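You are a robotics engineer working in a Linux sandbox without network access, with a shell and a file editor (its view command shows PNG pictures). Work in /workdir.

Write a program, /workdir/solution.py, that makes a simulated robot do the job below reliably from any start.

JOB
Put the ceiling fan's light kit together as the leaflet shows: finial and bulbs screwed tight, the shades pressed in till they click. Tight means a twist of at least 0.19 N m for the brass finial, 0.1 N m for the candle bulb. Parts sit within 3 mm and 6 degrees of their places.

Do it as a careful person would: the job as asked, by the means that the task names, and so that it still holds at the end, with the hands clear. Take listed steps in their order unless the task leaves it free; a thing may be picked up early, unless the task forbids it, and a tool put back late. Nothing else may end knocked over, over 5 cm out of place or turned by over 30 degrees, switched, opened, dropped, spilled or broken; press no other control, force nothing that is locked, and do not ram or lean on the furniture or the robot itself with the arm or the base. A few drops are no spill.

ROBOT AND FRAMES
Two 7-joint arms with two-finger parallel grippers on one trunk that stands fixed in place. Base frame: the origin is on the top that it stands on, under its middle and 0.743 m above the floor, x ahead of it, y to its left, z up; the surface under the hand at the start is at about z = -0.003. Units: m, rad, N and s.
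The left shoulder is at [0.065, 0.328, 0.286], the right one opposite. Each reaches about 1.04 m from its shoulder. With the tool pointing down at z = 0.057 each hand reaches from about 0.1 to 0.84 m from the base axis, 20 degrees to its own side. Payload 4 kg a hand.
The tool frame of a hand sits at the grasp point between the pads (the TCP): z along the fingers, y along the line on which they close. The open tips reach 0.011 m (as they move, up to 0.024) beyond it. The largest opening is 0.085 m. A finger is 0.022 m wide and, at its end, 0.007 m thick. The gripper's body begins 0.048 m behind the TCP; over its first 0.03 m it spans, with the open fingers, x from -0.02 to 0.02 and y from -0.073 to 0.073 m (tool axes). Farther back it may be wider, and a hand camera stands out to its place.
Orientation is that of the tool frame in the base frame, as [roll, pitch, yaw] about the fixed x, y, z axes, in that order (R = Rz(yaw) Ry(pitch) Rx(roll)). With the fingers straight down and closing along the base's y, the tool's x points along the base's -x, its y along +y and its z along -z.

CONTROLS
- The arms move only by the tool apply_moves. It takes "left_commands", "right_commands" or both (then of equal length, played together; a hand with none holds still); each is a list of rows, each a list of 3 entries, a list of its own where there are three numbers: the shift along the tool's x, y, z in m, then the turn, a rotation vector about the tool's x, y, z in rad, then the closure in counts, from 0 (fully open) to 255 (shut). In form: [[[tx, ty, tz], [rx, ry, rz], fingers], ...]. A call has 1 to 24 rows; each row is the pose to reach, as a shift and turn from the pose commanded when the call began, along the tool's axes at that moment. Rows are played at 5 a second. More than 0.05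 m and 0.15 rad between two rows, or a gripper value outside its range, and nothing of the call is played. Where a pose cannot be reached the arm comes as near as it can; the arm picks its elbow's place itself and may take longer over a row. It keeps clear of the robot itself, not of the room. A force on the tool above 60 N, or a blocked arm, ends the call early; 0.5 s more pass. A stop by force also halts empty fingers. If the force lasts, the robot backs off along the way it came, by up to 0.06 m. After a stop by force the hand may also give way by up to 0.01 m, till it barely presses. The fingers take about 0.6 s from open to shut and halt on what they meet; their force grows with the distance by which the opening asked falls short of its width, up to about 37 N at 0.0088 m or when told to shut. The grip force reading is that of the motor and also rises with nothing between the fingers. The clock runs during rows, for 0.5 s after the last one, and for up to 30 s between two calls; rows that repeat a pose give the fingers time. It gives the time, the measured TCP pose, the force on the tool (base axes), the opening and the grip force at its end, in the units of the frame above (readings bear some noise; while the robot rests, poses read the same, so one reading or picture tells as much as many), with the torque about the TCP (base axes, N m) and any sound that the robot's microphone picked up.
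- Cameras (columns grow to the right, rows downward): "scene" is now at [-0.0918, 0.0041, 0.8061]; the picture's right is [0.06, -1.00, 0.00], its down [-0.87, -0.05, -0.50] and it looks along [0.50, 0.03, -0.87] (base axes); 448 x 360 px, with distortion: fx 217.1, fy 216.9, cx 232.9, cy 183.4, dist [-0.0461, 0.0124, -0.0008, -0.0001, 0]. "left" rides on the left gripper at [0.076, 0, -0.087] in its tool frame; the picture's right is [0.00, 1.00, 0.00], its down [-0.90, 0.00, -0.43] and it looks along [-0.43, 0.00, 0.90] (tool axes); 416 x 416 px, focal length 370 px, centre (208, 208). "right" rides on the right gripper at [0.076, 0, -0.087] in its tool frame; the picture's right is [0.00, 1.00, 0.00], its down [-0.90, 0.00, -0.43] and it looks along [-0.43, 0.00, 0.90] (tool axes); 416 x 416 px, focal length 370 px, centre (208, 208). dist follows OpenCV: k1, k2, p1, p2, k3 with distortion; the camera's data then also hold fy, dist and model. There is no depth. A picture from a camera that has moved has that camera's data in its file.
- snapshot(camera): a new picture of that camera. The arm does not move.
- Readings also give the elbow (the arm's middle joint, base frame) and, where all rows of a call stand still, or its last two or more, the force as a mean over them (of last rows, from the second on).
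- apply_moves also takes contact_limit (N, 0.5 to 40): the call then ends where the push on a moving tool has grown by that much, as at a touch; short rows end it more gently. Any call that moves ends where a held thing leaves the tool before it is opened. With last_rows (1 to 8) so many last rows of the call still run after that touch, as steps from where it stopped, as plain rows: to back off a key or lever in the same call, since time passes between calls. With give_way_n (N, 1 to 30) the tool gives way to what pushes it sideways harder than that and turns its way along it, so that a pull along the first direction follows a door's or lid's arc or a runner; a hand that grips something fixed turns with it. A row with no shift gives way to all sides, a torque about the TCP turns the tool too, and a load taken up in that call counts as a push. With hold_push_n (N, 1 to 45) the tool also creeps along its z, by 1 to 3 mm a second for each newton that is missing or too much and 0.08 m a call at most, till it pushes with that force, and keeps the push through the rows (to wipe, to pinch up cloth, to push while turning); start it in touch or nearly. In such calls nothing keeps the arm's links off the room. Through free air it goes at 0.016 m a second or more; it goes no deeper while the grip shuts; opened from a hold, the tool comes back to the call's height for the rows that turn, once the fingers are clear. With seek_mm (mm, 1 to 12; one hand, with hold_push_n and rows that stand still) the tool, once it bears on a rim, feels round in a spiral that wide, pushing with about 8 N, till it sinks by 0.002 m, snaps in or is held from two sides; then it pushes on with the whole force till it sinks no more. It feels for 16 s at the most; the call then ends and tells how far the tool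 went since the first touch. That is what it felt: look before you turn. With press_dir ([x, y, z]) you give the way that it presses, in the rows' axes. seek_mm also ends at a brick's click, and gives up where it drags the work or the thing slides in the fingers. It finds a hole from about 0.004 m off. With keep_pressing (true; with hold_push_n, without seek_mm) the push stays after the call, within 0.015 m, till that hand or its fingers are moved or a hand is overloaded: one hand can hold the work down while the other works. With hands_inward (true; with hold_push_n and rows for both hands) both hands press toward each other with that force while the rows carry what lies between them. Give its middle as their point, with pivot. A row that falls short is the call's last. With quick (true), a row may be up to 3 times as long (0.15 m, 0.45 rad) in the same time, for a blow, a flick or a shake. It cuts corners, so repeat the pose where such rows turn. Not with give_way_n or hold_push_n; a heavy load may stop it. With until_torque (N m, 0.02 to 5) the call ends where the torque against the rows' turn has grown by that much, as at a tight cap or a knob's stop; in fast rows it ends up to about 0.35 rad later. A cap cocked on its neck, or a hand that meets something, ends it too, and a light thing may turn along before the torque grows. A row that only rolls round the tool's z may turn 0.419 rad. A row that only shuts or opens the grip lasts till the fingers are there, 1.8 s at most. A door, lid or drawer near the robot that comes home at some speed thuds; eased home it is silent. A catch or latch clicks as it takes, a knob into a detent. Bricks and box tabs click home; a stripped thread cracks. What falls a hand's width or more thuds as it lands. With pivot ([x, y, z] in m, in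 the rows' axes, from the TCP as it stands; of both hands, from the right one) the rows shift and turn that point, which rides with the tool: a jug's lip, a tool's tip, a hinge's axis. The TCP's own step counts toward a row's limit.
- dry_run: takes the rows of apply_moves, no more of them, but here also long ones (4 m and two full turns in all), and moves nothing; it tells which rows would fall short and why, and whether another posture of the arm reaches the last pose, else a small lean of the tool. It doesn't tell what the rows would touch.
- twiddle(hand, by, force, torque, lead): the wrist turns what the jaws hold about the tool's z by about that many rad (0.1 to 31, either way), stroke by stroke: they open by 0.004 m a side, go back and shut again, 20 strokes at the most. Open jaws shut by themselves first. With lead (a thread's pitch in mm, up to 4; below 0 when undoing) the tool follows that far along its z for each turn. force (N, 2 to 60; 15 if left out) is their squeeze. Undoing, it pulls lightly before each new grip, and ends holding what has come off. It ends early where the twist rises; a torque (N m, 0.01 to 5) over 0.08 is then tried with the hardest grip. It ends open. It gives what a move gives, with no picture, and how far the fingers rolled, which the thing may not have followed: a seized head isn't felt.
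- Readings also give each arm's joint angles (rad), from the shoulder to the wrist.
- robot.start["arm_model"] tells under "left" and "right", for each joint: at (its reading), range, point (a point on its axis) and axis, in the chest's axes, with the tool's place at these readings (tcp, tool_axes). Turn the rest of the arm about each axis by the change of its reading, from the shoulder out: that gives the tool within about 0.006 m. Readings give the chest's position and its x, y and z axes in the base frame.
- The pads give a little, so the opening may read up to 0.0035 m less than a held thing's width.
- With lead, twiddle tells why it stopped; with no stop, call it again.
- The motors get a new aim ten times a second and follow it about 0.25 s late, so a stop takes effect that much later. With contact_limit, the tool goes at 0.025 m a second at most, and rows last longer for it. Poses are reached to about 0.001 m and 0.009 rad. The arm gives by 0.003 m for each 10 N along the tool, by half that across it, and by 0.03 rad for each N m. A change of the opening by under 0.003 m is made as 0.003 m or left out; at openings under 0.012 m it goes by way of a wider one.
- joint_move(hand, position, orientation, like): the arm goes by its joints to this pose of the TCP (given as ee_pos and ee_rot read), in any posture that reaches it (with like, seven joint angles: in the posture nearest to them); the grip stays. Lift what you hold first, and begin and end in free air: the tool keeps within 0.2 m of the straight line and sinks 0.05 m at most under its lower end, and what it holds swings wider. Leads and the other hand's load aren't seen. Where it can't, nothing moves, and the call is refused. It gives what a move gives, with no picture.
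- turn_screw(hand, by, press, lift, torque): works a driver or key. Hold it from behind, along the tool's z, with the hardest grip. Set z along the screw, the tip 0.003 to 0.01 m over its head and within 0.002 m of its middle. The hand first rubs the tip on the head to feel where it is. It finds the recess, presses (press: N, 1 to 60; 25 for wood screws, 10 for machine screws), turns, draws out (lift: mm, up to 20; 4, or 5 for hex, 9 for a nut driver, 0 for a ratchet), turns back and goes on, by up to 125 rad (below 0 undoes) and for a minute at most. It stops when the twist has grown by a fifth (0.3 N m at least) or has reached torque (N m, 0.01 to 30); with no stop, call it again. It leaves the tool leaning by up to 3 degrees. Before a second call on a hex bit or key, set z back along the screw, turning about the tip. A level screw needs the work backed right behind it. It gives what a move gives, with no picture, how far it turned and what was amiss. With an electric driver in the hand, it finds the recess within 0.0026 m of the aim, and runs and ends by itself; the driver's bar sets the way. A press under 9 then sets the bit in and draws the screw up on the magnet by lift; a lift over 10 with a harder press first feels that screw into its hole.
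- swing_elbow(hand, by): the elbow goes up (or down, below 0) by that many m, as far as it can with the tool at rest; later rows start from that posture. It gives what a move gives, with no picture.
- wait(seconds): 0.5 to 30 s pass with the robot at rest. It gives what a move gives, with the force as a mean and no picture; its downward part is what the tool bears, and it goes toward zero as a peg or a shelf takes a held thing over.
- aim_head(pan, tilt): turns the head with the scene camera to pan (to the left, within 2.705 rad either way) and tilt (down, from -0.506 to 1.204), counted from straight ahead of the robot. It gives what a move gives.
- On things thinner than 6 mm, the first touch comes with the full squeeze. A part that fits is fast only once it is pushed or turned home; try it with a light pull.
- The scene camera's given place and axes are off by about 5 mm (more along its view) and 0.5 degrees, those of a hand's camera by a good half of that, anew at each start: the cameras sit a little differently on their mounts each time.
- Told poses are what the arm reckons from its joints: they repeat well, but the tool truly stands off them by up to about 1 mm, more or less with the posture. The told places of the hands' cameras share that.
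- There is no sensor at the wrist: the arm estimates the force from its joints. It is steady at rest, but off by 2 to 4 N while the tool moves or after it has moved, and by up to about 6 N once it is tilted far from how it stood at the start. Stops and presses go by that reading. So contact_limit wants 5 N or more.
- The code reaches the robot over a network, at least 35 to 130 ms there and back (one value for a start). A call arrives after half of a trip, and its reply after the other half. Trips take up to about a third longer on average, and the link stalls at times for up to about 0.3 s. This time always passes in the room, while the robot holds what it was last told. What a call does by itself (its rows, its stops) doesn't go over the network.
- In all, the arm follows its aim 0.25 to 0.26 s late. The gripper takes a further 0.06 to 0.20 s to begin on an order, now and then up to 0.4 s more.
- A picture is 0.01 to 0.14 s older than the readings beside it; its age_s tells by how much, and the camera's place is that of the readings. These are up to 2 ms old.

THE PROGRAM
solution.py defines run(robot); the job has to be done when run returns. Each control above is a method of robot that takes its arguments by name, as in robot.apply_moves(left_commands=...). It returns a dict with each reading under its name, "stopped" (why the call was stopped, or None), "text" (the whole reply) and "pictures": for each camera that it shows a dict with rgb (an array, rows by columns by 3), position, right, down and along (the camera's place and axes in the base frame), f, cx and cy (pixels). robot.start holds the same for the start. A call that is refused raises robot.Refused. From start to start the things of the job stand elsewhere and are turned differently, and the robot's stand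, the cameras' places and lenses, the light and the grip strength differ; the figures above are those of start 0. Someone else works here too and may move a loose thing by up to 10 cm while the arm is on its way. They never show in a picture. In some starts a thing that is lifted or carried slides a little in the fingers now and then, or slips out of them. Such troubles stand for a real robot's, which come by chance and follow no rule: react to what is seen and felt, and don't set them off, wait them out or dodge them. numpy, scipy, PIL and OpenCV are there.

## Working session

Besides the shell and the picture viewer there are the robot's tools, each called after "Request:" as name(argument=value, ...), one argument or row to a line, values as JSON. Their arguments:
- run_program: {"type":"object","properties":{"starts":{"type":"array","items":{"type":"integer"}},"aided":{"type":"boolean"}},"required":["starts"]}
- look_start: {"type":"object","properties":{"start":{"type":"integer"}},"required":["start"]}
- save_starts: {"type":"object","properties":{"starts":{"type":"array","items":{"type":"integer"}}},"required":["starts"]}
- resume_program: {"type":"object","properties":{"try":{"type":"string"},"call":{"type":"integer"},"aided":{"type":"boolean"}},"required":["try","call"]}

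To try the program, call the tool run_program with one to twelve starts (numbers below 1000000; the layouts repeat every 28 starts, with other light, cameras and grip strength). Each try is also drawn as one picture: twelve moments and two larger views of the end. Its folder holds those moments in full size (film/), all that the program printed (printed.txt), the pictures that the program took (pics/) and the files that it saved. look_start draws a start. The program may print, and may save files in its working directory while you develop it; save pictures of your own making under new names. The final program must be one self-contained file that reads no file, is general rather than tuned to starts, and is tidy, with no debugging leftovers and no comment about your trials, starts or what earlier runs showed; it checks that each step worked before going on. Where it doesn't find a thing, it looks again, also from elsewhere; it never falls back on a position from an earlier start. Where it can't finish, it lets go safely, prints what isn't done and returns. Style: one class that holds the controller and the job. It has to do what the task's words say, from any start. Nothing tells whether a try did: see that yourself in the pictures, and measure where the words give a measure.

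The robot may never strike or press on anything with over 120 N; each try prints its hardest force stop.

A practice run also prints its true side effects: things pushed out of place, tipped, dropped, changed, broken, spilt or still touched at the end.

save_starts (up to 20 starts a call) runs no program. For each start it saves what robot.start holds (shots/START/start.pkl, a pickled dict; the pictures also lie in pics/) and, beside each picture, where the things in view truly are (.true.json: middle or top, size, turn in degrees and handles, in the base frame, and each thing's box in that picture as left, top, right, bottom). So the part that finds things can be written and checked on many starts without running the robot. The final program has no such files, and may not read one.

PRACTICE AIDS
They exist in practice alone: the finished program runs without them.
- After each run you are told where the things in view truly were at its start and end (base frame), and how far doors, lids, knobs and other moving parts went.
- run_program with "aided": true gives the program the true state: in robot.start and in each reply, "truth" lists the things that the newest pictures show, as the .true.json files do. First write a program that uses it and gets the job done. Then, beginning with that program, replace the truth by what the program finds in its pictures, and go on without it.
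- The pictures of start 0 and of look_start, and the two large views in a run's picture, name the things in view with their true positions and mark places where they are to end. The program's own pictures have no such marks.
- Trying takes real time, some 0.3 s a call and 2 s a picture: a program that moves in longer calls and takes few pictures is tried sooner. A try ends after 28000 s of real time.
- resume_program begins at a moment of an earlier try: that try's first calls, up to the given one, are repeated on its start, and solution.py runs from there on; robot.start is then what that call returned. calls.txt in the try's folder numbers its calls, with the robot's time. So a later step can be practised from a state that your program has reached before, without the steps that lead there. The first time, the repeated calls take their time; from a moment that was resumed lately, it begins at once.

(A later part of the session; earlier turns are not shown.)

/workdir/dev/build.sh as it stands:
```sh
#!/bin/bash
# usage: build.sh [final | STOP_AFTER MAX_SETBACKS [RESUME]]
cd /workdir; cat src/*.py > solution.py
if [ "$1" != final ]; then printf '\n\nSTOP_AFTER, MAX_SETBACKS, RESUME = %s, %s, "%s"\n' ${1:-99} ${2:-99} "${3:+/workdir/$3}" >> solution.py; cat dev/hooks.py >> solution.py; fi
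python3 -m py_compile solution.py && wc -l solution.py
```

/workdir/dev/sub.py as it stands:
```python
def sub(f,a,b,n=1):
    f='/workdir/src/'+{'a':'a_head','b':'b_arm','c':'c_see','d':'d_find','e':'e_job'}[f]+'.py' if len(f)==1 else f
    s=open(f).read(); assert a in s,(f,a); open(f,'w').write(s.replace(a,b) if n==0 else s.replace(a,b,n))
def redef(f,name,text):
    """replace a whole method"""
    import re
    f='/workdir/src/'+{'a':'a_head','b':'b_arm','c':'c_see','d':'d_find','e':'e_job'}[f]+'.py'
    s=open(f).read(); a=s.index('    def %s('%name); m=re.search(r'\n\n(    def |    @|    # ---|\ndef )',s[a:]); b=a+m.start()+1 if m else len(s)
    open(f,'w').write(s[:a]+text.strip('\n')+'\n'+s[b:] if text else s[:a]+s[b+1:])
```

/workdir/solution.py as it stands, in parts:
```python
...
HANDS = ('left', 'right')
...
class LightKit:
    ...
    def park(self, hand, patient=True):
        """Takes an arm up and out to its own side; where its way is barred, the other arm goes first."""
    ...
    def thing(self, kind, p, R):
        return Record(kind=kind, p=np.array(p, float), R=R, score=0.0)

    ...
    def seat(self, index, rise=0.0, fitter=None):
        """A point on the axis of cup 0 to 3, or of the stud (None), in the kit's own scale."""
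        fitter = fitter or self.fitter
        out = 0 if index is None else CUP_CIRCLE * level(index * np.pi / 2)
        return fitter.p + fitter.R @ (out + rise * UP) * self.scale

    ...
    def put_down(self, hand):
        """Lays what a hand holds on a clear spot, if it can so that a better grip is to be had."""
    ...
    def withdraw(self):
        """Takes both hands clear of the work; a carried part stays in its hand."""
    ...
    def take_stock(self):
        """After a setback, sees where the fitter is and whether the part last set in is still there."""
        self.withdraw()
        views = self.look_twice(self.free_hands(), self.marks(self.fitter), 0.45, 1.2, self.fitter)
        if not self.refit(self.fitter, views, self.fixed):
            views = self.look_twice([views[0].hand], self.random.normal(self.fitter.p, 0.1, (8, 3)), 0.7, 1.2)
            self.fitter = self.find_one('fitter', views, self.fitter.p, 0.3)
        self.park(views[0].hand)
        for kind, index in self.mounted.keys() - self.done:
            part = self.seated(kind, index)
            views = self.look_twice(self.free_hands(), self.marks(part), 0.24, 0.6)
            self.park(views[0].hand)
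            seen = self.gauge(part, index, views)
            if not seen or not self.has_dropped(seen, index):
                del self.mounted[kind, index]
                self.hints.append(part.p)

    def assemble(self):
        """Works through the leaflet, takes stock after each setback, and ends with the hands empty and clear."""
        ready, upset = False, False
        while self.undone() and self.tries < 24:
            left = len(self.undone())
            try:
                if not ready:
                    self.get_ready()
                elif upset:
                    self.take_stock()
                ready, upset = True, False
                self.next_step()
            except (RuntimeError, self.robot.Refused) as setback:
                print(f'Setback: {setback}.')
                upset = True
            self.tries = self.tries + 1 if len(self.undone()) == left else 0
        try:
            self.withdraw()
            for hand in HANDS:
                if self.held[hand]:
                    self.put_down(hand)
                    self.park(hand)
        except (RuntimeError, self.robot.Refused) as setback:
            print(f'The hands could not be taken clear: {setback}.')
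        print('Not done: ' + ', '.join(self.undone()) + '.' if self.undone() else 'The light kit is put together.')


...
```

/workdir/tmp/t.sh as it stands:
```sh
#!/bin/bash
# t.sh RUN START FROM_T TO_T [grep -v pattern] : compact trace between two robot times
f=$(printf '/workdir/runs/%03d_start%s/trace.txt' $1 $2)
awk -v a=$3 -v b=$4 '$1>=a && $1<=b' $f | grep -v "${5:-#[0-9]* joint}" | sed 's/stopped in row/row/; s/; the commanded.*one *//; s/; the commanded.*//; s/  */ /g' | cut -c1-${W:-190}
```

Request:
run_program(
  starts=[280,292,296,297,298,305,306,308,309,310,311,312],
  aided=true,
)

```text
start 280: the program ran to its end; ended at 1852 s after 769 calls; force stops 0; side effects: none; picture: runs/060_start280/film.png
truly, at the start (base frame, m): fan light fitter middle [0.435, 0.011, 0.037], turned 92.0 degrees; brass centre cover middle [0.293, 0.255, 0.013], turned 175.0 degrees; brass finial middle [0.177, 0.279, 0.013], turned 144.0 degrees; candle bulb middle [0.205, 0.163, 0.017], turned 116.0 degrees; candle bulb middle [0.201, 0.024, 0.012], turned 24.0 degrees; candle bulb middle [0.22, 0.2, 0.044], turned 175.0 degrees; candle bulb middle [0.245, 0.123, 0.018], turned -149.0 degrees; amber tulip shade middle [0.866, 0.186, 0.042], turned 103.0 degrees; amber tulip shade middle [0.721, 0.211, 0.042], turned 172.0 degrees; amber tulip shade middle [0.838, 0.039, 0.042], turned 129.0 degrees; amber tulip shade middle [0.705, 0.094, 0.042], turned 172.0 degrees; fan light leaflet middle [0.412, -0.238, 0.13], turned 175.0 degrees; bulb board middle [0.252, 0.183, 0.008], turned 175.0 degrees
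truly, at the end (base frame, m): fan light fitter middle [0.428, 0.019, 0.037], turned 81.0 degrees; brass centre cover middle [0.428, 0.019, 0.053], turned 135.0 degrees; brass finial middle [0.428, 0.019, 0.08], turned 50.0 degrees; candle bulb middle [0.357, -0.034, 0.084], turned 159.0 degrees; candle bulb middle [0.48, -0.052, 0.084], turned -163.0 degrees; candle bulb middle [0.499, 0.071, 0.084], turned -112.0 degrees; candle bulb middle [0.376, 0.09, 0.084], turned 136.0 degrees; amber tulip shade middle [0.48, -0.052, 0.076], turned -32.0 degrees; amber tulip shade middle [0.376, 0.09, 0.076], turned 74.0 degrees; amber tulip shade middle [0.357, -0.034, 0.076], turned -37.0 degrees; amber tulip shade middle [0.499, 0.071, 0.076], turned 95.0 degrees; keep carton short first flap middle [0.397, -0.547, 0.153], turned to 182.5 degrees (shut 0.0, open 190.0); keep carton long front flap middle [0.223, -0.738, 0.203], turned to 132.6 degrees (shut 0.0, open 190.0)
truly, parts that move: keep carton short first flap turns from 0 (shut) to 190 (open) degrees: 182.5 at the start, 182.5 to 182.5 on the way, 182.5 at the end; keep carton long front flap turns from 0 (shut) to 190 (open) degrees: 132.6 at the start, 132.6 to 132.6 on the way, 132.6 at the end
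Setback: the finial is not between the fingers.
The light kit is put together.
t 1851.7 cpu 137 calls 769 pics 138 undone [] MB 250

start 292: the program ran to its end; ended at 1723 s after 718 calls; force stops 0; side effects: none; picture: runs/060_start292/film.png
truly, at the start (base frame, m): fan light fitter middle [0.531, 0.192, 0.038], turned -55.0 degrees; brass centre cover middle [0.297, 0.357, 0.014], turned -174.0 degrees; brass finial middle [0.225, 0.339, 0.015], turned -11.0 degrees; candle bulb middle [0.32, 0.26, 0.018], turned 68.0 degrees; candle bulb middle [0.438, 0.159, 0.012], turned 166.0 degrees; candle bulb middle [0.214, 0.259, 0.018], turned 86.0 degrees; candle bulb middle [0.2, 0.185, 0.018], turned 103.0 degrees; amber tulip shade middle [0.872, 0.41, 0.045], turned 66.0 degrees; amber tulip shade middle [0.725, 0.374, 0.045], turned -173.0 degrees; amber tulip shade middle [0.88, 0.25, 0.045], turned -175.0 degrees; amber tulip shade middle [0.769, 0.112, 0.03], turned 20.0 degrees; fan light leaflet middle [0.533, -0.08, 0.13], turned -169.0 degrees; bulb board middle [0.27, 0.275, 0.008], turned -174.0 degrees
truly, at the end (base frame, m): fan light fitter middle [0.525, 0.197, 0.038], turned -61.0 degrees; brass centre cover middle [0.526, 0.198, 0.055], turned 135.0 degrees; brass finial middle [0.525, 0.197, 0.083], turned -46.0 degrees; candle bulb middle [0.437, 0.223, 0.088], turned -10.0 degrees; candle bulb middle [0.614, 0.171, 0.088], turned 82.0 degrees; candle bulb middle [0.499, 0.109, 0.088], turned -148.0 degrees; candle bulb middle [0.551, 0.285, 0.088], turned 98.0 degrees; amber tulip shade middle [0.614, 0.171, 0.079], turned -43.0 degrees; amber tulip shade middle [0.551, 0.285, 0.079], turned 112.0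 degrees; amber tulip shade middle [0.437, 0.223, 0.079], turned 25.0 degrees; amber tulip shade middle [0.499, 0.109, 0.079], turned 120.0 degrees; keep carton long front flap middle [0.423, -0.649, 0.184], turned to 157.1 degrees (shut 0.0, open 190.0); keep carton short first flap middle [0.569, -0.424, 0.167], turned to 169.5 degrees (shut 0.0, open 190.0)
truly, parts that move: keep carton short first flap turns from 0 (shut) to 190 (open) degrees: 169.5 at the start, 169.5 to 169.5 on the way, 169.5 at the end; keep carton long front flap turns from 0 (shut) to 190 (open) degrees: 157.1 at the start, 157.1 to 157.1 on the way, 157.1 at the end; keep carton long rear flap turns from 0 (shut) to 190 (open) degrees: 174.7 at the start, 174.7 to 174.7 on the way, 174.7 at the end
The light kit is put together.
t 1722.5 cpu 116 calls 718 pics 132 undone [] MB 250

start 296: the program ran to its end; ended at 1608 s after 692 calls; force stops 0; side effects: none; picture: runs/060_start296/film.png
truly, at the start (base frame, m): fan light fitter middle [0.515, 0.088, 0.039], turned -62.0 degrees; brass centre cover middle [0.325, 0.273, 0.014], turned 180.0 degrees; brass finial middle [0.243, 0.274, 0.021], turned 180.0 degrees; candle bulb middle [0.324, 0.21, 0.046], turned 180.0 degrees; candle bulb middle [0.324, 0.137, 0.046], turned 180.0 degrees; candle bulb middle [0.217, 0.205, 0.019], turned 107.0 degrees; candle bulb middle [0.247, 0.045, 0.013], turned 145.0 degrees; amber tulip shade middle [0.907, 0.268, 0.045], turned -151.0 degrees; amber tulip shade middle [0.738, 0.278, 0.045], turned 97.0 degrees; amber tulip shade middle [0.869, 0.108, 0.045], turned 165.0 degrees; amber tulip shade middle [0.751, 0.152, 0.045], turned 178.0 degrees; fan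 light leaflet middle [0.46, -0.191, 0.13], turned -173.0 degrees; bulb board middle [0.289, 0.196, 0.008], turned 180.0 degrees
truly, at the end (base frame, m): fan light fitter middle [0.517, 0.1, 0.039], turned -68.0 degrees; brass centre cover middle [0.517, 0.1, 0.055], turned 144.0 degrees; brass finial middle [0.517, 0.1, 0.083], turned 96.0 degrees; candle bulb middle [0.601, 0.064, 0.088], turned -145.0 degrees; candle bulb middle [0.552, 0.184, 0.088], turned -60.0 degrees; candle bulb middle [0.432, 0.135, 0.088], turned -135.0 degrees; candle bulb middle [0.481, 0.015, 0.088], turned -110.0 degrees; amber tulip shade middle [0.481, 0.015, 0.08], turned 76.0 degrees; amber tulip shade middle [0.601, 0.064, 0.08], turned 54.0 degrees; amber tulip shade middle [0.432, 0.135, 0.08], turned -122.0 degrees; amber tulip shade middle [0.552, 0.184, 0.08], turned 105.0 degrees; keep carton short first flap middle [0.496, -0.514, 0.16], turned to 180.9 degrees (shut 0.0, open 190.0); keep carton long front flap middle [0.322, -0.725, 0.195], turned to 150.2 degrees (shut 0.0, open 190.0)
truly, parts that move: keep carton short first flap turns from 0 (shut) to 190 (open) degrees: 180.9 at the start, 180.9 to 180.9 on the way, 180.9 at the end; keep carton long front flap turns from 0 (shut) to 190 (open) degrees: 150.2 at the start, 150.2 to 150.2 on the way, 150.2 at the end; keep carton long rear flap turns from 0 (shut) to 190 (open) degrees: 164.5 at the start, 164.5 to 164.5 on the way, 164.5 at the end
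The light kit is put together.
t 1607.5 cpu 135 calls 692 pics 131 undone [] MB 248

start 297: the program ran to its end; ended at 1735 s after 715 calls; force stops 0; side effects: none; picture: runs/060_start297/film.png
truly, at the start (base frame, m): fan light fitter middle [0.484, 0.073, 0.035], turned -178.0 degrees; brass centre cover middle [0.248, 0.293, 0.011], turned -178.0 degrees; brass finial middle [0.168, 0.291, 0.017], turned -178.0 degrees; candle bulb middle [0.25, 0.23, 0.043], turned -178.0 degrees; candle bulb middle [0.252, 0.158, 0.043], turned -178.0 degrees; candle bulb middle [0.012, 0.237, 0.01], turned 159.0 degrees; candle bulb middle [0.178, 0.105, 0.016], turned -142.0 degrees; amber tulip shade middle [0.84, 0.294, 0.041], turned 103.0 degrees; amber tulip shade middle [0.667, 0.295, 0.041], turned -178.0 degrees; amber tulip shade middle [0.696, 0.028, 0.035], turned 85.0 degrees; amber tulip shade middle [0.671, 0.162, 0.041], turned -178.0 degrees; fan light leaflet middle [0.555, -0.173, 0.127], turned 172.0 degrees; shade board middle [0.736, 0.23, -0.002], turned -178.0 degrees; bulb board middle [0.216, 0.215, 0.005], turned -178.0 degrees
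truly, at the end (base frame, m): fan light fitter middle [0.481, 0.075, 0.035], turned 177.0 degrees; brass centre cover middle [0.481, 0.075, 0.051], turned 147.0 degrees; brass finial middle [0.481, 0.075, 0.079], turned -3.0 degrees; candle bulb middle [0.42, 0.142, 0.084], turned -171.0 degrees; candle bulb middle [0.548, 0.136, 0.084], turned 107.0 degrees; candle bulb middle [0.414, 0.014, 0.084], turned -48.0 degrees; candle bulb middle [0.541, 0.008, 0.084], turned 113.0 degrees; amber tulip shade middle [0.414, 0.014, 0.076], turned -77.0 degrees; amber tulip shade middle [0.548, 0.136, 0.076], turned -164.0 degrees; amber tulip shade middle [0.541, 0.008, 0.076], turned 113.0 degrees; amber tulip shade middle [0.42, 0.142, 0.076], turned 94.0 degrees; keep carton short first flap middle [0.446, -0.489, 0.149], turned to 187.7 degrees (shut 0.0, open 190.0); keep carton long front flap middle [0.288, -0.703, 0.201], turned to 138.4 degrees (shut 0.0, open 190.0); keep carton long rear flap middle [0.615, -0.694, 0.203], turned to 136.1 degrees (shut 0.0, open 190.0)
truly, parts that move: keep carton short first flap turns from 0 (shut) to 190 (open) degrees: 187.7 at the start, 187.7 to 187.7 on the way, 187.7 at the end; keep carton long rear flap turns from 0 (shut) to 190 (open) degrees: 136.1 at the start, 136.1 to 136.1 on the way, 136.1 at the end; keep carton long front flap turns from 0 (shut) to 190 (open) degrees: 138.4 at the start, 138.4 to 138.4 on the way, 138.4 at the end
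The light kit is put together.
t 1734.7 cpu 138 calls 715 pics 131 undone [] MB 265

start 298: the program ran to its end; ended at 1670 s after 698 calls; force stops 0; side effects: none; picture: runs/060_start298/film.png
truly, at the start (base frame, m): fan light fitter middle [0.509, 0.078, 0.036], turned 177.0 degrees; brass centre cover middle [0.318, 0.269, 0.012], turned 168.0 degrees; brass finial middle [0.252, 0.275, 0.014], turned -8.0 degrees; candle bulb middle [0.278, 0.217, 0.017], turned -28.0 degrees; candle bulb middle [0.201, -0.011, 0.011], turned -78.0 degrees; candle bulb middle [0.24, 0.224, 0.043], turned 168.0 degrees; candle bulb middle [0.35, 0.095, 0.011], turned -71.0 degrees; amber tulip shade middle [0.921, 0.284, 0.042], turned -153.0 degrees; amber tulip shade middle [0.766, 0.237, 0.042], turned -107.0 degrees; amber tulip shade middle [0.77, -0.012, 0.036], turned -151.0 degrees; amber tulip shade middle [0.753, 0.127, 0.042], turned 173.0 degrees; fan light leaflet middle [0.463, -0.22, 0.129], turned 175.0 degrees; bulb board middle [0.269, 0.203, 0.007], turned 168.0 degrees
truly, at the end (base frame, m): fan light fitter middle [0.513, 0.075, 0.036], turned 173.0 degrees; brass centre cover middle [0.513, 0.075, 0.052], turned 147.0 degrees; brass finial middle [0.513, 0.075, 0.078], turned 99.0 degrees; candle bulb middle [0.444, 0.021, 0.083], turned -166.0 degrees; candle bulb middle [0.459, 0.144, 0.083], turned 163.0 degrees; candle bulb middle [0.582, 0.128, 0.083], turned 100.0 degrees; candle bulb middle [0.566, 0.006, 0.083], turned 93.0 degrees; amber tulip shade middle [0.444, 0.021, 0.075], turned 57.0 degrees; amber tulip shade middle [0.459, 0.144, 0.075], turned 87.0 degrees; amber tulip shade middle [0.582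, 0.128, 0.075], turned -89.0 degrees; amber tulip shade middle [0.566, 0.006, 0.075], turned 65.0 degrees; keep carton short first flap middle [0.429, -0.536, 0.184], turned to 141.3 degrees (shut 0.0, open 190.0); keep carton long front flap middle [0.255, -0.705, 0.186], turned to 143.6 degrees (shut 0.0, open 190.0)
truly, parts that move: keep carton short first flap turns from 0 (shut) to 190 (open) degrees: 141.3 at the start, 141.3 to 141.3 on the way, 141.3 at the end; keep carton long front flap turns from 0 (shut) to 190 (open) degrees: 143.6 at the start, 143.6 to 143.6 on the way, 143.6 at the end
The light kit is put together.
t 1669.7 cpu 132 calls 698 pics 130 undone [] MB 266

start 305: the program ran to its end; ended at 1771 s after 713 calls; force stops 0; side effects: none; picture: runs/060_start305/film.png
truly, at the start (base frame, m): fan light fitter middle [0.431, 0.034, 0.035], turned -5.0 degrees; brass centre cover middle [0.277, 0.261, 0.011], turned 177.0 degrees; brass finial middle [0.197, 0.265, 0.018], turned 177.0 degrees; candle bulb middle [0.262, 0.155, 0.016], turned 17.0 degrees; candle bulb middle [0.263, 0.086, 0.016], turned 171.0 degrees; candle bulb middle [0.09, 0.169, 0.01], turned 13.0 degrees; candle bulb middle [0.201, 0.13, 0.043], turned 177.0 degrees; amber tulip shade middle [0.862, 0.203, 0.041], turned 166.0 degrees; amber tulip shade middle [0.739, 0.222, 0.041], turned -80.0 degrees; amber tulip shade middle [0.82, 0.09, 0.041], turned 177.0 degrees; amber tulip shade middle [0.716, -0.032, 0.035], turned -98.0 degrees; fan light leaflet middle [0.549, -0.237, 0.128], turned -172.0 degrees; bulb board middle [0.239, 0.186, 0.006], turned 177.0 degrees; shade board middle [0.758, 0.159, -0.002], turned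 177.0 degrees
truly, at the end (base frame, m): fan light fitter middle [0.421, 0.036, 0.035], turned -14.0 degrees; brass centre cover middle [0.421, 0.037, 0.052], turned 139.0 degrees; brass finial middle [0.421, 0.036, 0.079], turned -49.0 degrees; candle bulb middle [0.344, -0.011, 0.084], turned -158.0 degrees; candle bulb middle [0.374, 0.113, 0.084], turned 70.0 degrees; candle bulb middle [0.468, -0.041, 0.084], turned 131.0 degrees; candle bulb middle [0.498, 0.083, 0.084], turned 137.0 degrees; amber tulip shade middle [0.468, -0.041, 0.076], turned 31.0 degrees; amber tulip shade middle [0.374, 0.113, 0.076], turned 36.0 degrees; amber tulip shade middle [0.344, -0.011, 0.076], turned 28.0 degrees; amber tulip shade middle [0.498, 0.083, 0.076], turned -10.0 degrees; keep carton short first flap middle [0.411, -0.555, 0.184], turned to 143.3 degrees (shut 0.0, open 190.0); keep carton long front flap middle [0.249, -0.736, 0.196], turned to 132.2 degrees (shut 0.0, open 190.0); keep carton long rear flap middle [0.567, -0.753, 0.176], turned to 157.4 degrees (shut 0.0, open 190.0)
truly, parts that move: keep carton short first flap turns from 0 (shut) to 190 (open) degrees: 143.3 at the start, 143.3 to 143.3 on the way, 143.3 at the end; keep carton long rear flap turns from 0 (shut) to 190 (open) degrees: 157.4 at the start, 157.4 to 157.4 on the way, 157.4 at the end; keep carton long front flap turns from 0 (shut) to 190 (open) degrees: 132.2 at the start, 132.2 to 132.2 on the way, 132.2 at the end
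The light kit is put together.
t 1770.8 cpu 141 calls 713 pics 136 undone [] MB 267

start 306: the program ran to its end; ended at 1933 s after 770 calls; force stops 0; side effects: none; picture: runs/060_start306/film.png
truly, at the start (base frame, m): fan light fitter middle [0.566, -0.093, 0.035], turned -93.0 degrees; brass centre cover middle [0.729, -0.315, 0.009], turned -6.0 degrees; brass finial middle [0.761, -0.195, 0.011], turned 24.0 degrees; candle bulb middle [0.736, -0.25, 0.043], turned -6.0 degrees; candle bulb middle [0.725, -0.124, 0.014], turned -34.0 degrees; candle bulb middle [0.844, -0.261, 0.014], turned 126.0 degrees; candle bulb middle [0.816, -0.146, 0.014], turned 0.0 degrees; amber tulip shade middle [0.168, -0.255, 0.041], turned -170.0 degrees; amber tulip shade middle [0.314, -0.285, 0.041], turned -102.0 degrees; amber tulip shade middle [0.189, -0.123, 0.041], turned 156.0 degrees; amber tulip shade middle [0.322, -0.151, 0.041], turned -2.0 degrees; shade board middle [0.261, -0.207, -0.005], turned -2.0 degrees; fan light leaflet middle [0.656, 0.172, 0.125], turned 6.0 degrees
truly, at the end (base frame, m): fan light fitter middle [0.563, -0.092, 0.035], turned -97.0 degrees; brass centre cover middle [0.563, -0.092, 0.052], turned 6.0 degrees; brass finial middle [0.563, -0.092, 0.081], turned -90.0 degrees; candle bulb middle [0.622, -0.167, 0.086], turned -49.0 degrees; candle bulb middle [0.488, -0.151, 0.086], turned -11.0 degrees; candle bulb middle [0.503, -0.017, 0.086], turned 63.0 degrees; candle bulb middle [0.638, -0.032, 0.086], turned 121.0 degrees; amber tulip shade middle [0.503, -0.017, 0.078], turned 89.0 degrees; amber tulip shade middle [0.638, -0.032, 0.078], turned 77.0 degrees; amber tulip shade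 middle [0.488, -0.151, 0.078], turned -130.0 degrees; amber tulip shade middle [0.622, -0.167, 0.078], turned -122.0 degrees; keep carton long rear flap middle [0.426, 0.707, 0.178], turned to 167.1 degrees (shut 0.0, open 190.0); keep carton short first flap middle [0.601, 0.49, 0.191], turned to 149.5 degrees (shut 0.0, open 190.0)
truly, parts that move: keep carton long rear flap turns from 0 (shut) to 190 (open) degrees: 167.1 at the start, 167.1 to 167.1 on the way, 167.1 at the end; keep carton short first flap turns from 0 (shut) to 190 (open) degrees: 149.5 at the start, 149.5 to 149.5 on the way, 149.5 at the end; keep carton long front flap turns from 0 (shut) to 190 (open) degrees: 161.3 at the start, 161.3 to 161.3 on the way, 161.3 at the end
The light kit is put together.
t 1932.9 cpu 171 calls 770 pics 146 undone [] MB 268

start 308: the program ran to its end; ended at 1691 s after 714 calls; force stops 0; side effects: none; picture: runs/060_start308/film.png
truly, at the start (base frame, m): fan light fitter middle [0.435, 0.011, 0.037], turned 92.0 degrees; brass centre cover middle [0.293, 0.255, 0.013], turned 175.0 degrees; brass finial middle [0.167, 0.291, 0.009], turned 105.0 degrees; candle bulb middle [0.205, 0.163, 0.017], turned 116.0 degrees; candle bulb middle [0.218, 0.029, 0.012], turned 16.0 degrees; candle bulb middle [0.22, 0.2, 0.044], turned 175.0 degrees; candle bulb middle [0.246, 0.123, 0.018], turned -149.0 degrees; amber tulip shade middle [0.866, 0.186, 0.042], turned 103.0 degrees; amber tulip shade middle [0.721, 0.211, 0.042], turned 172.0 degrees; amber tulip shade middle [0.838, 0.039, 0.042], turned 129.0 degrees; amber tulip shade middle [0.705, 0.094, 0.042], turned 172.0 degrees; fan light leaflet middle [0.412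, -0.238, 0.13], turned 175.0 degrees; bulb board middle [0.252, 0.183, 0.008], turned 175.0 degrees
truly, at the end (base frame, m): fan light fitter middle [0.43, 0.011, 0.037], turned 88.0 degrees; brass centre cover middle [0.43, 0.011, 0.053], turned 141.0 degrees; brass finial middle [0.43, 0.011, 0.08], turned -45.0 degrees; candle bulb middle [0.365, -0.049, 0.084], turned 149.0 degrees; candle bulb middle [0.49, -0.054, 0.084], turned 146.0 degrees; candle bulb middle [0.495, 0.071, 0.084], turned -104.0 degrees; candle bulb middle [0.37, 0.076, 0.084], turned 152.0 degrees; amber tulip shade middle [0.37, 0.076, 0.076], turned -60.0 degrees; amber tulip shade middle [0.495, 0.071, 0.076], turned -127.0 degrees; amber tulip shade middle [0.365, -0.049, 0.076], turned 31.0 degrees; amber tulip shade middle [0.49, -0.054, 0.076], turned 128.0 degrees; keep carton short first flap middle [0.397, -0.547, 0.153], turned to 182.5 degrees (shut 0.0, open 190.0); keep carton long front flap middle [0.223, -0.738, 0.203], turned to 132.6 degrees (shut 0.0, open 190.0)
truly, parts that move: keep carton short first flap turns from 0 (shut) to 190 (open) degrees: 182.5 at the start, 182.5 to 182.5 on the way, 182.5 at the end; keep carton long front flap turns from 0 (shut) to 190 (open) degrees: 132.6 at the start, 132.6 to 132.6 on the way, 132.6 at the end; keep carton long rear flap turns from 0 (shut) to 190 (open) degrees: 176.9 at the start, 176.9 to 176.9 on the way, 176.9 at the end
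The light kit is put together.
t 1691.2 cpu 136 calls 714 pics 133 undone [] MB 265

start 309: the program ran to its end; ended at 1720 s after 747 calls; force stops 0; side effects: none; picture: runs/060_start309/film.png
truly, at the start (base frame, m): fan light fitter middle [0.464, 0.133, 0.039], turned -30.0 degrees; brass centre cover middle [0.249, 0.296, 0.013], turned -175.0 degrees; brass finial middle [0.057, 0.242, 0.009], turned 10.0 degrees; candle bulb middle [0.182, 0.277, 0.018], turned -65.0 degrees; candle bulb middle [0.273, 0.106, 0.018], turned 144.0 degrees; candle bulb middle [0.179, 0.222, 0.047], turned -175.0 degrees; candle bulb middle [0.148, 0.101, 0.018], turned 64.0 degrees; amber tulip shade middle [0.851, 0.328, 0.044], turned 145.0 degrees; amber tulip shade middle [0.684, 0.323, 0.044], turned -70.0 degrees; amber tulip shade middle [0.693, 0.048, 0.039], turned -27.0 degrees; amber tulip shade middle [0.713, 0.191, 0.044], turned 98.0 degrees; fan light leaflet middle [0.392, -0.174, 0.128], turned -170.0 degrees; bulb board middle [0.218, 0.21, 0.006], turned -175.0 degrees; shade board middle [0.736, 0.251, -0.002], turned -175.0 degrees
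truly, at the end (base frame, m): fan light fitter middle [0.46, 0.127, 0.039], turned -37.0 degrees; brass centre cover middle [0.46, 0.127, 0.056], turned 153.0 degrees; brass finial middle [0.46, 0.127, 0.086], turned -40.0 degrees; candle bulb middle [0.363, 0.114, 0.091], turned -39.0 degrees; candle bulb middle [0.447, 0.223, 0.091], turned -64.0 degrees; candle bulb middle [0.557, 0.139, 0.091], turned 151.0 degrees; candle bulb middle [0.473, 0.03, 0.091], turned -64.0 degrees; amber tulip shade middle [0.363, 0.114, 0.082], turned -65.0 degrees; amber tulip shade middle [0.473, 0.03, 0.082], turned -121.0 degrees; amber tulip shade middle [0.557, 0.139, 0.082], turned -90.0 degrees; amber tulip shade middle [0.447, 0.223, 0.082], turned -171.0 degrees; keep carton short first flap middle [0.483, -0.479, 0.189], turned to 155.6 degrees (shut 0.0, open 190.0); keep carton long front flap middle [0.335, -0.704, 0.213], turned to 133.2 degrees (shut 0.0, open 190.0)
truly, parts that move: keep carton short first flap turns from 0 (shut) to 190 (open) degrees: 155.6 at the start, 155.6 to 155.6 on the way, 155.6 at the end; keep carton long front flap turns from 0 (shut) to 190 (open) degrees: 133.2 at the start, 133.2 to 133.2 on the way, 133.2 at the end; keep carton long rear flap turns from 0 (shut) to 190 (open) degrees: 177.7 at the start, 177.7 to 177.7 on the way, 177.7 at the end
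The light kit is put together.
t 1720.3 cpu 129 calls 747 pics 139 undone [] MB 266

start 310: the program ran to its end; ended at 1784 s after 709 calls; force stops 0; side effects: none; picture: runs/060_start310/film.png
truly, at the start (base frame, m): fan light fitter middle [0.506, 0.116, 0.041], turned -163.0 degrees; brass centre cover middle [0.297, 0.327, 0.015], turned -177.0 degrees; brass finial middle [0.155, 0.342, 0.011], turned 115.0 degrees; candle bulb middle [0.283, 0.226, 0.02], turned 114.0 degrees; candle bulb middle [0.313, 0.121, 0.02], turned 9.0 degrees; candle bulb middle [0.224, 0.325, 0.02], turned 151.0 degrees; candle bulb middle [0.196, 0.156, 0.02], turned 158.0 degrees; amber tulip shade middle [0.852, 0.353, 0.047], turned 173.0 degrees; amber tulip shade middle [0.718, 0.3, 0.047], turned -175.0 degrees; amber tulip shade middle [0.86, 0.18, 0.047], turned -175.0 degrees; amber tulip shade middle [0.739, 0.125, 0.047], turned -174.0 degrees; fan light leaflet middle [0.62, -0.144, 0.131], turned -179.0 degrees; bulb board middle [0.265, 0.243, 0.009], turned -177.0 degrees
truly, at the end (base frame, m): fan light fitter middle [0.5, 0.117, 0.041], turned -170.0 degrees; brass centre cover middle [0.5, 0.117, 0.058], turned 146.0 degrees; brass finial middle [0.5, 0.117, 0.088], turned 41.0 degrees; candle bulb middle [0.445, 0.038, 0.093], turned 85.0 degrees; candle bulb middle [0.579, 0.062, 0.093], turned 68.0 degrees; candle bulb middle [0.421, 0.172, 0.093], turned -60.0 degrees; candle bulb middle [0.556, 0.196, 0.093], turned 127.0 degrees; amber tulip shade middle [0.421, 0.172, 0.084], turned -6.0 degrees; amber tulip shade middle [0.579, 0.062, 0.084], turned 168.0 degrees; amber tulip shade middle [0.445, 0.038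, 0.084], turned 36.0 degrees; amber tulip shade middle [0.556, 0.196, 0.084], turned 111.0 degrees; keep carton long front flap middle [0.325, -0.679, 0.197], turned to 143.6 degrees (shut 0.0, open 190.0); keep carton short first flap middle [0.484, -0.468, 0.152], turned to 185.8 degrees (shut 0.0, open 190.0)
truly, parts that move: keep carton long front flap turns from 0 (shut) to 190 (open) degrees: 143.6 at the start, 143.6 to 143.6 on the way, 143.6 at the end; keep carton short first flap turns from 0 (shut) to 190 (open) degrees: 185.8 at the start, 185.8 to 185.8 on the way, 185.8 at the end
The light kit is put together.
t 1784.3 cpu 122 calls 709 pics 131 undone [] MB 250

start 311: the program ran to its end; ended at 1859 s after 772 calls; force stops 0; side effects: none; picture: runs/060_start311/film.png
truly, at the start (base frame, m): fan light fitter middle [0.467, 0.048, 0.039], turned -155.0 degrees; brass centre cover middle [0.282, 0.29, 0.015], turned 180.0 degrees; brass finial middle [0.199, 0.291, 0.021], turned 180.0 degrees; candle bulb middle [0.282, 0.226, 0.047], turned 180.0 degrees; candle bulb middle [0.156, 0.089, 0.017], turned 173.0 degrees; candle bulb middle [0.123, 0.22, 0.014], turned -154.0 degrees; candle bulb middle [0.229, 0.117, 0.019], turned 60.0 degrees; amber tulip shade middle [0.894, 0.219, 0.045], turned -124.0 degrees; amber tulip shade middle [0.753, 0.205, 0.045], turned 103.0 degrees; amber tulip shade middle [0.814, 0.054, 0.045], turned 166.0 degrees; amber tulip shade middle [0.69, 0.069, 0.045], turned -141.0 degrees; fan light leaflet middle [0.542, -0.239, 0.131], turned 162.0 degrees; bulb board middle [0.246, 0.212, 0.009], turned 180.0 degrees
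truly, at the end (base frame, m): fan light fitter middle [0.469, 0.059, 0.039], turned -161.0 degrees; brass centre cover middle [0.469, 0.058, 0.056], turned 144.0 degrees; brass finial middle [0.469, 0.059, 0.084], turned 100.0 degrees; candle bulb middle [0.51, 0.142, 0.089], turned 174.0 degrees; candle bulb middle [0.553, 0.018, 0.089], turned 47.0 degrees; candle bulb middle [0.386, 0.099, 0.089], turned 175.0 degrees; candle bulb middle [0.429, -0.024, 0.089], turned 31.0 degrees; amber tulip shade middle [0.429, -0.024, 0.081], turned 132.0 degrees; amber tulip shade middle [0.553, 0.018, 0.081], turned 133.0 degrees; amber tulip shade middle [0.386, 0.099, 0.081], turned -60.0 degrees; amber tulip shade middle [0.51, 0.142, 0.081], turned 145.0 degrees; keep carton short first flap middle [0.372, -0.517, 0.185], turned to 166.2 degrees (shut 0.0, open 190.0); keep carton long front flap middle [0.159, -0.715, 0.191], turned to 165.7 degrees (shut 0.0, open 190.0); keep carton long rear flap middle [0.535, -0.759, 0.168], turned to 186.4 degrees (shut 0.0, open 190.0)
truly, parts that move: keep carton short first flap turns from 0 (shut) to 190 (open) degrees: 166.2 at the start, 166.2 to 166.2 on the way, 166.2 at the end; keep carton long front flap turns from 0 (shut) to 190 (open) degrees: 165.7 at the start, 165.7 to 165.7 on the way, 165.7 at the end; keep carton long rear flap turns from 0 (shut) to 190 (open) degrees: 186.4 at the start, 186.4 to 186.4 on the way, 186.4 at the end
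The light kit is put together.
t 1859.0 cpu 142 calls 772 pics 142 undone [] MB 266

start 312: the program ran to its end; ended at 1915 s after 800 calls; force stops 0; side effects: none; picture: runs/060_start312/film.png
truly, at the start (base frame, m): fan light fitter middle [0.424, 0.008, 0.038], turned -177.0 degrees; brass centre cover middle [0.277, 0.243, 0.014], turned 176.0 degrees; brass finial middle [0.171, 0.236, 0.016], turned -6.0 degrees; candle bulb middle [0.216, 0.151, 0.019], turned 15.0 degrees; candle bulb middle [0.235, 0.094, 0.019], turned 89.0 degrees; candle bulb middle [0.075, 0.236, 0.013], turned 128.0 degrees; candle bulb middle [0.161, 0.07, 0.019], turned 87.0 degrees; amber tulip shade middle [0.874, 0.202, 0.044], turned -126.0 degrees; amber tulip shade middle [0.71, 0.208, 0.044], turned 131.0 degrees; amber tulip shade middle [0.807, 0.055, 0.044], turned 173.0 degrees; amber tulip shade middle [0.697, -0.077, 0.038], turned -68.0 degrees; fan light leaflet middle [0.372, -0.243, 0.131], turned 171.0 degrees; bulb board middle [0.237, 0.17, 0.009], turned 176.0 degrees
truly, at the end (base frame, m): fan light fitter middle [0.424, 0.014, 0.038], turned 175.0 degrees; brass centre cover middle [0.424, 0.014, 0.054], turned 143.0 degrees; brass finial middle [0.424, 0.014, 0.081], turned -49.0 degrees; candle bulb middle [0.367, 0.083, 0.086], turned -123.0 degrees; candle bulb middle [0.481, -0.055, 0.086], turned -6.0 degrees; candle bulb middle [0.355, -0.043, 0.086], turned -25.0 degrees; candle bulb middle [0.493, 0.071, 0.086], turned -153.0 degrees; amber tulip shade middle [0.355, -0.043, 0.078], turned 75.0 degrees; amber tulip shade middle [0.481, -0.055, 0.078], turned 11.0 degrees; amber tulip shade middle [0.367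, 0.083, 0.078], turned -20.0 degrees; amber tulip shade middle [0.493, 0.071, 0.078], turned 92.0 degrees; keep carton short first flap middle [0.36, -0.557, 0.172], turned to 160.5 degrees (shut 0.0, open 190.0); keep carton long front flap middle [0.174, -0.734, 0.186], turned to 150.1 degrees (shut 0.0, open 190.0); keep carton long rear flap middle [0.499, -0.772, 0.186], turned to 150.1 degrees (shut 0.0, open 190.0)
truly, parts that move: keep carton short first flap turns from 0 (shut) to 190 (open) degrees: 160.5 at the start, 160.5 to 160.5 on the way, 160.5 at the end; keep carton long front flap turns from 0 (shut) to 190 (open) degrees: 150.1 at the start, 150.1 to 150.1 on the way, 150.1 at the end; keep carton long rear flap turns from 0 (shut) to 190 (open) degrees: 150.1 at the start, 150.1 to 150.1 on the way, 150.1 at the end
Setback: there is no clear way for the left arm.
The light kit is put together.
t 1914.6 cpu 150 calls 800 pics 151 undone [] MB 266
```

```bash
cd /workdir && grep -n '!' runs/060_start280/trace.txt runs/060_start312/trace.txt | cut -c1-220; for s in 280 312; do t=$(grep -m1 '!' runs/060_start$s/trace.txt | awk '{print int($1)}'); echo == $s $t; tmp/t.sh 60 $s $((t-45)) $((t+25)) ; done
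```

```text
runs/060_start280/trace.txt:147: 263.3    49  !set_in RuntimeError('the finial is not between the fingers')
runs/060_start312/trace.txt:697:1167.6   100  !fetch RuntimeError('there is no clear way for the left arm')
== 280 263
 220.5 47 #74 apply r [0.2295, 0.268, 0.0877] F[-1.2, -1.4, -1.8] M-0.03 w0.0851 rows2 
 220.5 47 snap right v23 [0.306 0.321 0.156] [-0.66 -0.21 -0.72]
 235.2 48 snap right v24 [0.096 0.168 0.156] [ 0.41 0.56 -0.72]
 235.2 48 refit <finial [0.1773 0.279 0.0131] [0.93 0.2 0.3 ] 0.64 err[-0.3 0. -0.1]> [v23 v24] True
 235.2 48 refit <finial [0.1772 0.2791 0.0128] [0.93 0.22 0.29] 0.64 err[-0.2 -0.1 0.2]> [v23 v24] True
 235.2 48 plans <finial [0.1772 0.2791 0.0128] [0.93 0.22 0.29] 0.64 err[-0.2 -0.1 0.2]> 6 [plan(10.7 left direct=True z=[-0.59 -0.21 -0.78] lean=35)]
 246.9 48 #83 apply l [0.3261, 0.4914, 0.4512] F[0.8, 0.1, 0.1] M-0.07 w0.0301 rows2 
 253.0 48 snap left v25 [0.328 0.318 0.099] [-0.87 -0.22 -0.44]
 253.0 48 refit <finial [0.1772 0.2792 0.0124] [0.94 0.21 0.28] 0.68 err[-0.2 -0.2 0.6]> [v23 v24 v25] True
 254.0 48 #86 apply l [0.2079, 0.2908, 0.0651] F[1.5, 0.7, 2.4] M0.15 w0.0296 rows1 
 256.4 48 #87 apply l [0.1809, 0.2823, 0.0296] F[-0.6, 0.9, 2.0] M0.23 w0.0296 rows9 
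 257.8 48 #88 apply l [0.1811, 0.2823, 0.0298] F[-0.3, 0.8, 2.3] M0.24 w0.0243 rows2 
 258.7 48 #89 apply l [0.1821, 0.2827, 0.0347] F[-1.3, 0.5, 0.4] M0.08 w0.0243 rows1 
 258.7 48 off [ 1. 0.4 -0.1]
 260.3 48 #90 apply l [0.1806, 0.2827, 0.0904] F[-0.9, 1.2, 0.0] M0.25 w0.0243 rows5 
 260.3 48 off [-0.5 0.4 0.6]
 260.3 48 >set_in left
 263.3 49 !set_in RuntimeError('the finial is not between the fingers')
 263.3 49 >take_stock
 263.3 49 >withdraw
 263.3 49 >let_go left 0.0100
 264.7 49 #93 apply l [0.2658, 0.2535, 0.0765] F[-0.6, 1.3, 1.0] M0.17 w0.0099 rows2 
 266.3 49 #94 apply l [0.2955, 0.2695, 0.1267] F[-0.5, 0.9, 1.5] M0.04 w0.0099 rows5 
 276.1 49 #97 apply l [0.3936, 0.1091, 0.378] F[0.2, 1.8, 1.6] M0.0 w0.0851 rows2 
 276.1 49 snap left v26 [0.363 0.104 0.49 ] [ 0.16 -0.21 -0.96]
 284.0 49 snap left v27 [ 0.365 -0.205 0.446] [ 0.15 0.48 -0.87]
 284.0 49 refit <fitter [0.4345 0.0103 0.0494] [0.68 0.73 0. ] 0.73 err[ 0.5 0.7 -12.4]> [v26 v27] True
== 312 1167
1125.6 89 #441 apply l [0.4184, 0.1626, 0.1325] F[2.3, -0.4, 0.6] M-0.09 w0.0853 rows2 
1125.6 89 snap left v86 [0.427 0.278 0.15 ] [-0.3 -0.91 -0.29]
1140.0 89 snap left v87 [0.54 0.018 0.202] [-0.81 0.26 -0.53]
1140.0 90 fitter <fitter [0.4224 0.0121 0.0487] [0.74 0.67 0. ] 0.67 err[ -0.4 -0.1 -10.7]> [v86 v87] [-0. 0.1 -0.1] [ 0. -0.1 0.1]
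1140.0 90 gauge <bulb [0.362 0.0773 0.0861] [0. 0. 1.] 0.00 err[ 0. 1.7 -0.1]> 1 [v86 v87] -> <bulb [0.3628 0.078 0.0869] [-0.02 0. 1. ] 0.76 err[-0.8 1. -0.9]>
1140.0 90 STEP at call 447 scale 0.946 table -0.0011
1140.0 90 >fetch <bulb [0.0762 0.2366 0.0134] [-0.76 -0.65 0.06] 0.80 err[-1.2 -0.6 -0.4]>
1140.0 90 plans <bulb [0.0762 0.2366 0.0134] [-0.76 -0.65 0.06] 0.80 err[-1.2 -0.6 -0.4]> 10 [plan(-8.9 left direct=True z=[ 0.61 0.49 -0.62] lean=35)]
1150.1 90 snap left v88 [0.074 0.082 0.172] [ 0. 0.7 -0.72]
1165.5 90 snap left v89 [0.222 0.284 0.173] [-0.66 -0.22 -0.72]
1165.5 91 refit <bulb [0.0756 0.2365 0.0134] [-0.76 -0.64 0.06] 0.78 err[-0.6 -0.5 -0.4]> [v88 v89] True
1165.5 91 refit <bulb [0.0756 0.2365 0.0135] [-0.76 -0.64 0.06] 0.79 err[-0.6 -0.5 -0.5]> [v88 v89] True
1165.5 91 plans <bulb [0.0756 0.2365 0.0135] [-0.76 -0.64 0.06] 0.79 err[-0.6 -0.5 -0.5]> 10 [plan(-8.7 left direct=True z=[ 0.61 0.49 -0.62] lean=35)]
1167.6 91 #454 apply l [0.167, 0.2365, 0.0807] F[1.6, -0.4, 0.6] M0.13 w0.0356 rows2 
1167.6 100 !fetch RuntimeError('there is no clear way for the left arm')
1167.6 100 >take_stock
1167.6 100 >withdraw
1167.6 100 >let_go left 0.0356
1177.8 100 #455 apply l [0.167, 0.2365, 0.0807] F[1.6, -0.3, 0.2] M0.12 w0.0356 rows2 
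1179.2 100 #456 apply l [0.2195, 0.2303, 0.1112] F[0.6, -1.8, -0.5] M-0.03 w0.0356 rows4 
1179.2 100 off [1. 0.7 0.5]
1187.0 100 #459 apply r [0.4291, -0.0953, 0.3781] F[-3.4, -2.2, 0.1] M-0.11 w0.0848 rows2 
1187.0 100 snap right v90 [ 0.461 -0.101 0.489] [-0.08 0.26 -0.96]
1191.5 100 snap right v91 [0.353 0.226 0.445] [ 0.15 -0.48 -0.87]
1191.5 101 refit <fitter [0.4215 0.0124 0.0494] [0.74 0.67 0. ] 0.69 err[ 0.5 -0.4 -11.4]> [v90 v91] True
```

View /workdir/runs/060_start312/film.png

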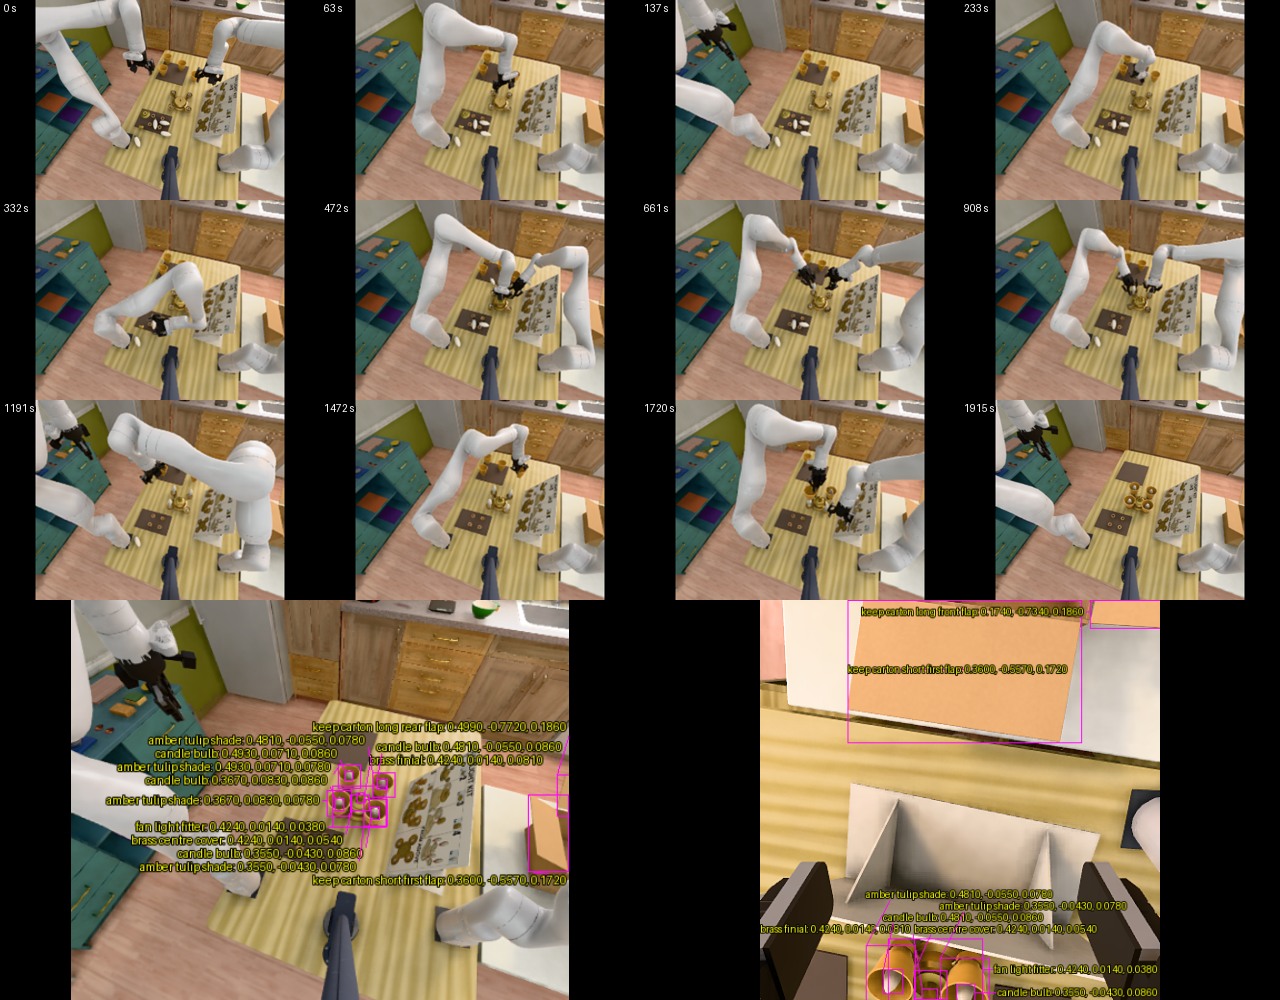

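```bash
cd /workdir && grep -n -i 'trial\|debug\|todo\|truth\|open(' src/*.py | cut -c1-170; sed -i 's/\btrials\b/variants/g; s/\btrial\b/variant/g' src/*.py; python3 - <<'E'
import sys; sys.path.insert(0,'dev')
from sub import *
sub('e', """            variants = [self.thing(part.kind, self.seat(index, height), part.R)
                      for height""", """            variants = [self.thing(part.kind, self.seat(index, height), part.R)
                        for height""")
sub('e', """    def assemble(self):
""", """    def clear_hands(self):
        \"\"\"Lays down what is still held and parks both arms; tells whether that could be done.\"\"\"
        for _ in range(4):
            with contextlib.suppress(RuntimeError, self.robot.Refused):
                self.withdraw()
                for hand in HANDS:
                    if self.held[hand]:
                        self.put_down(hand)
                        self.park(hand)
                return True
        return False

    def assemble(self):
""")
sub('e', """        try:
            self.withdraw()
            for hand in HANDS:
                if self.held[hand]:
                    self.put_down(hand)
                    self.park(hand)
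        except (RuntimeError, self.robot.Refused) as setback:
            print(f'The hands could not be taken clear: {setback}.')
""", """        if not self.clear_hands():
            print('The hands could not be taken clear.')
""")
E
dev/build.sh final; awk 'length>120' solution.py; python3 -m pyflakes solution.py 2>/dev/null; tail -42 solution.py; cp solution.py bak/v061.py
```

```text
src/d_find.py:5:        trials = [self.thing(thing.kind, thing.p + shift, thing.R) for shift in (0, *shifts)]
src/d_find.py:6:        trials += [self.thing(thing.kind, middle - half * R[:, 2], R) for R in (turn(t) @ thing.R for t in twists)]
src/d_find.py:8:        for trial in trials:
src/d_find.py:9:            trued = self.fit([(trial, spread or SPREAD[thing.kind])], views, others,
src/d_find.py:11:            trial.score = self.match(trial, trued, others)
src/d_find.py:12:        best = max(trials, key=lambda t: t.score)
src/e_job.py:281:            trials = [self.thing(part.kind, self.seat(index, height), part.R)
src/e_job.py:283:            for trial in trials:
src/e_job.py:284:                self.fit([(trial, [0.001, 0.001, 0.003, 0.03, 0.03, 0])], views, self.things(), 4)
src/e_job.py:285:                trial.score = self.match(trial, views, self.things())
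src/e_job.py:288:        best = max(trials, key=lambda t: t.score - 12 * min(abs(t.p[2] - part.p[2]), 0.006))
1432 solution.py
            views = self.look_twice(self.free_hands(), self.marks(part), 0.24, 0.6)
            self.park(views[0].hand)
            seen = self.gauge(part, index, views)
            if not seen or not self.has_dropped(seen, index):
                del self.mounted[kind, index]
                self.hints.append(part.p)

    def clear_hands(self):
        """Lays down what is still held and parks both arms; tells whether that could be done."""
        for _ in range(4):
            with contextlib.suppress(RuntimeError, self.robot.Refused):
                self.withdraw()
                for hand in HANDS:
                    if self.held[hand]:
                        self.put_down(hand)
                        self.park(hand)
                return True
        return False

    def assemble(self):
        """Works through the leaflet, takes stock after each setback, and ends with the hands empty and clear."""
        ready, upset = False, False
        while self.undone() and self.tries < 24:
            left = len(self.undone())
            try:
                if not ready:
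                    self.get_ready()
                elif upset:
                    self.take_stock()
                ready, upset = True, False
                self.next_step()
            except (RuntimeError, self.robot.Refused) as setback:
                print(f'Setback: {setback}.')
                upset = True
            self.tries = self.tries + 1 if len(self.undone()) == left else 0
        if not self.clear_hands():
            print('The hands could not be taken clear.')
        print('Not done: ' + ', '.join(self.undone()) + '.' if self.undone() else 'The light kit is put together.')


def run(robot):
    LightKit(robot).assemble()
```

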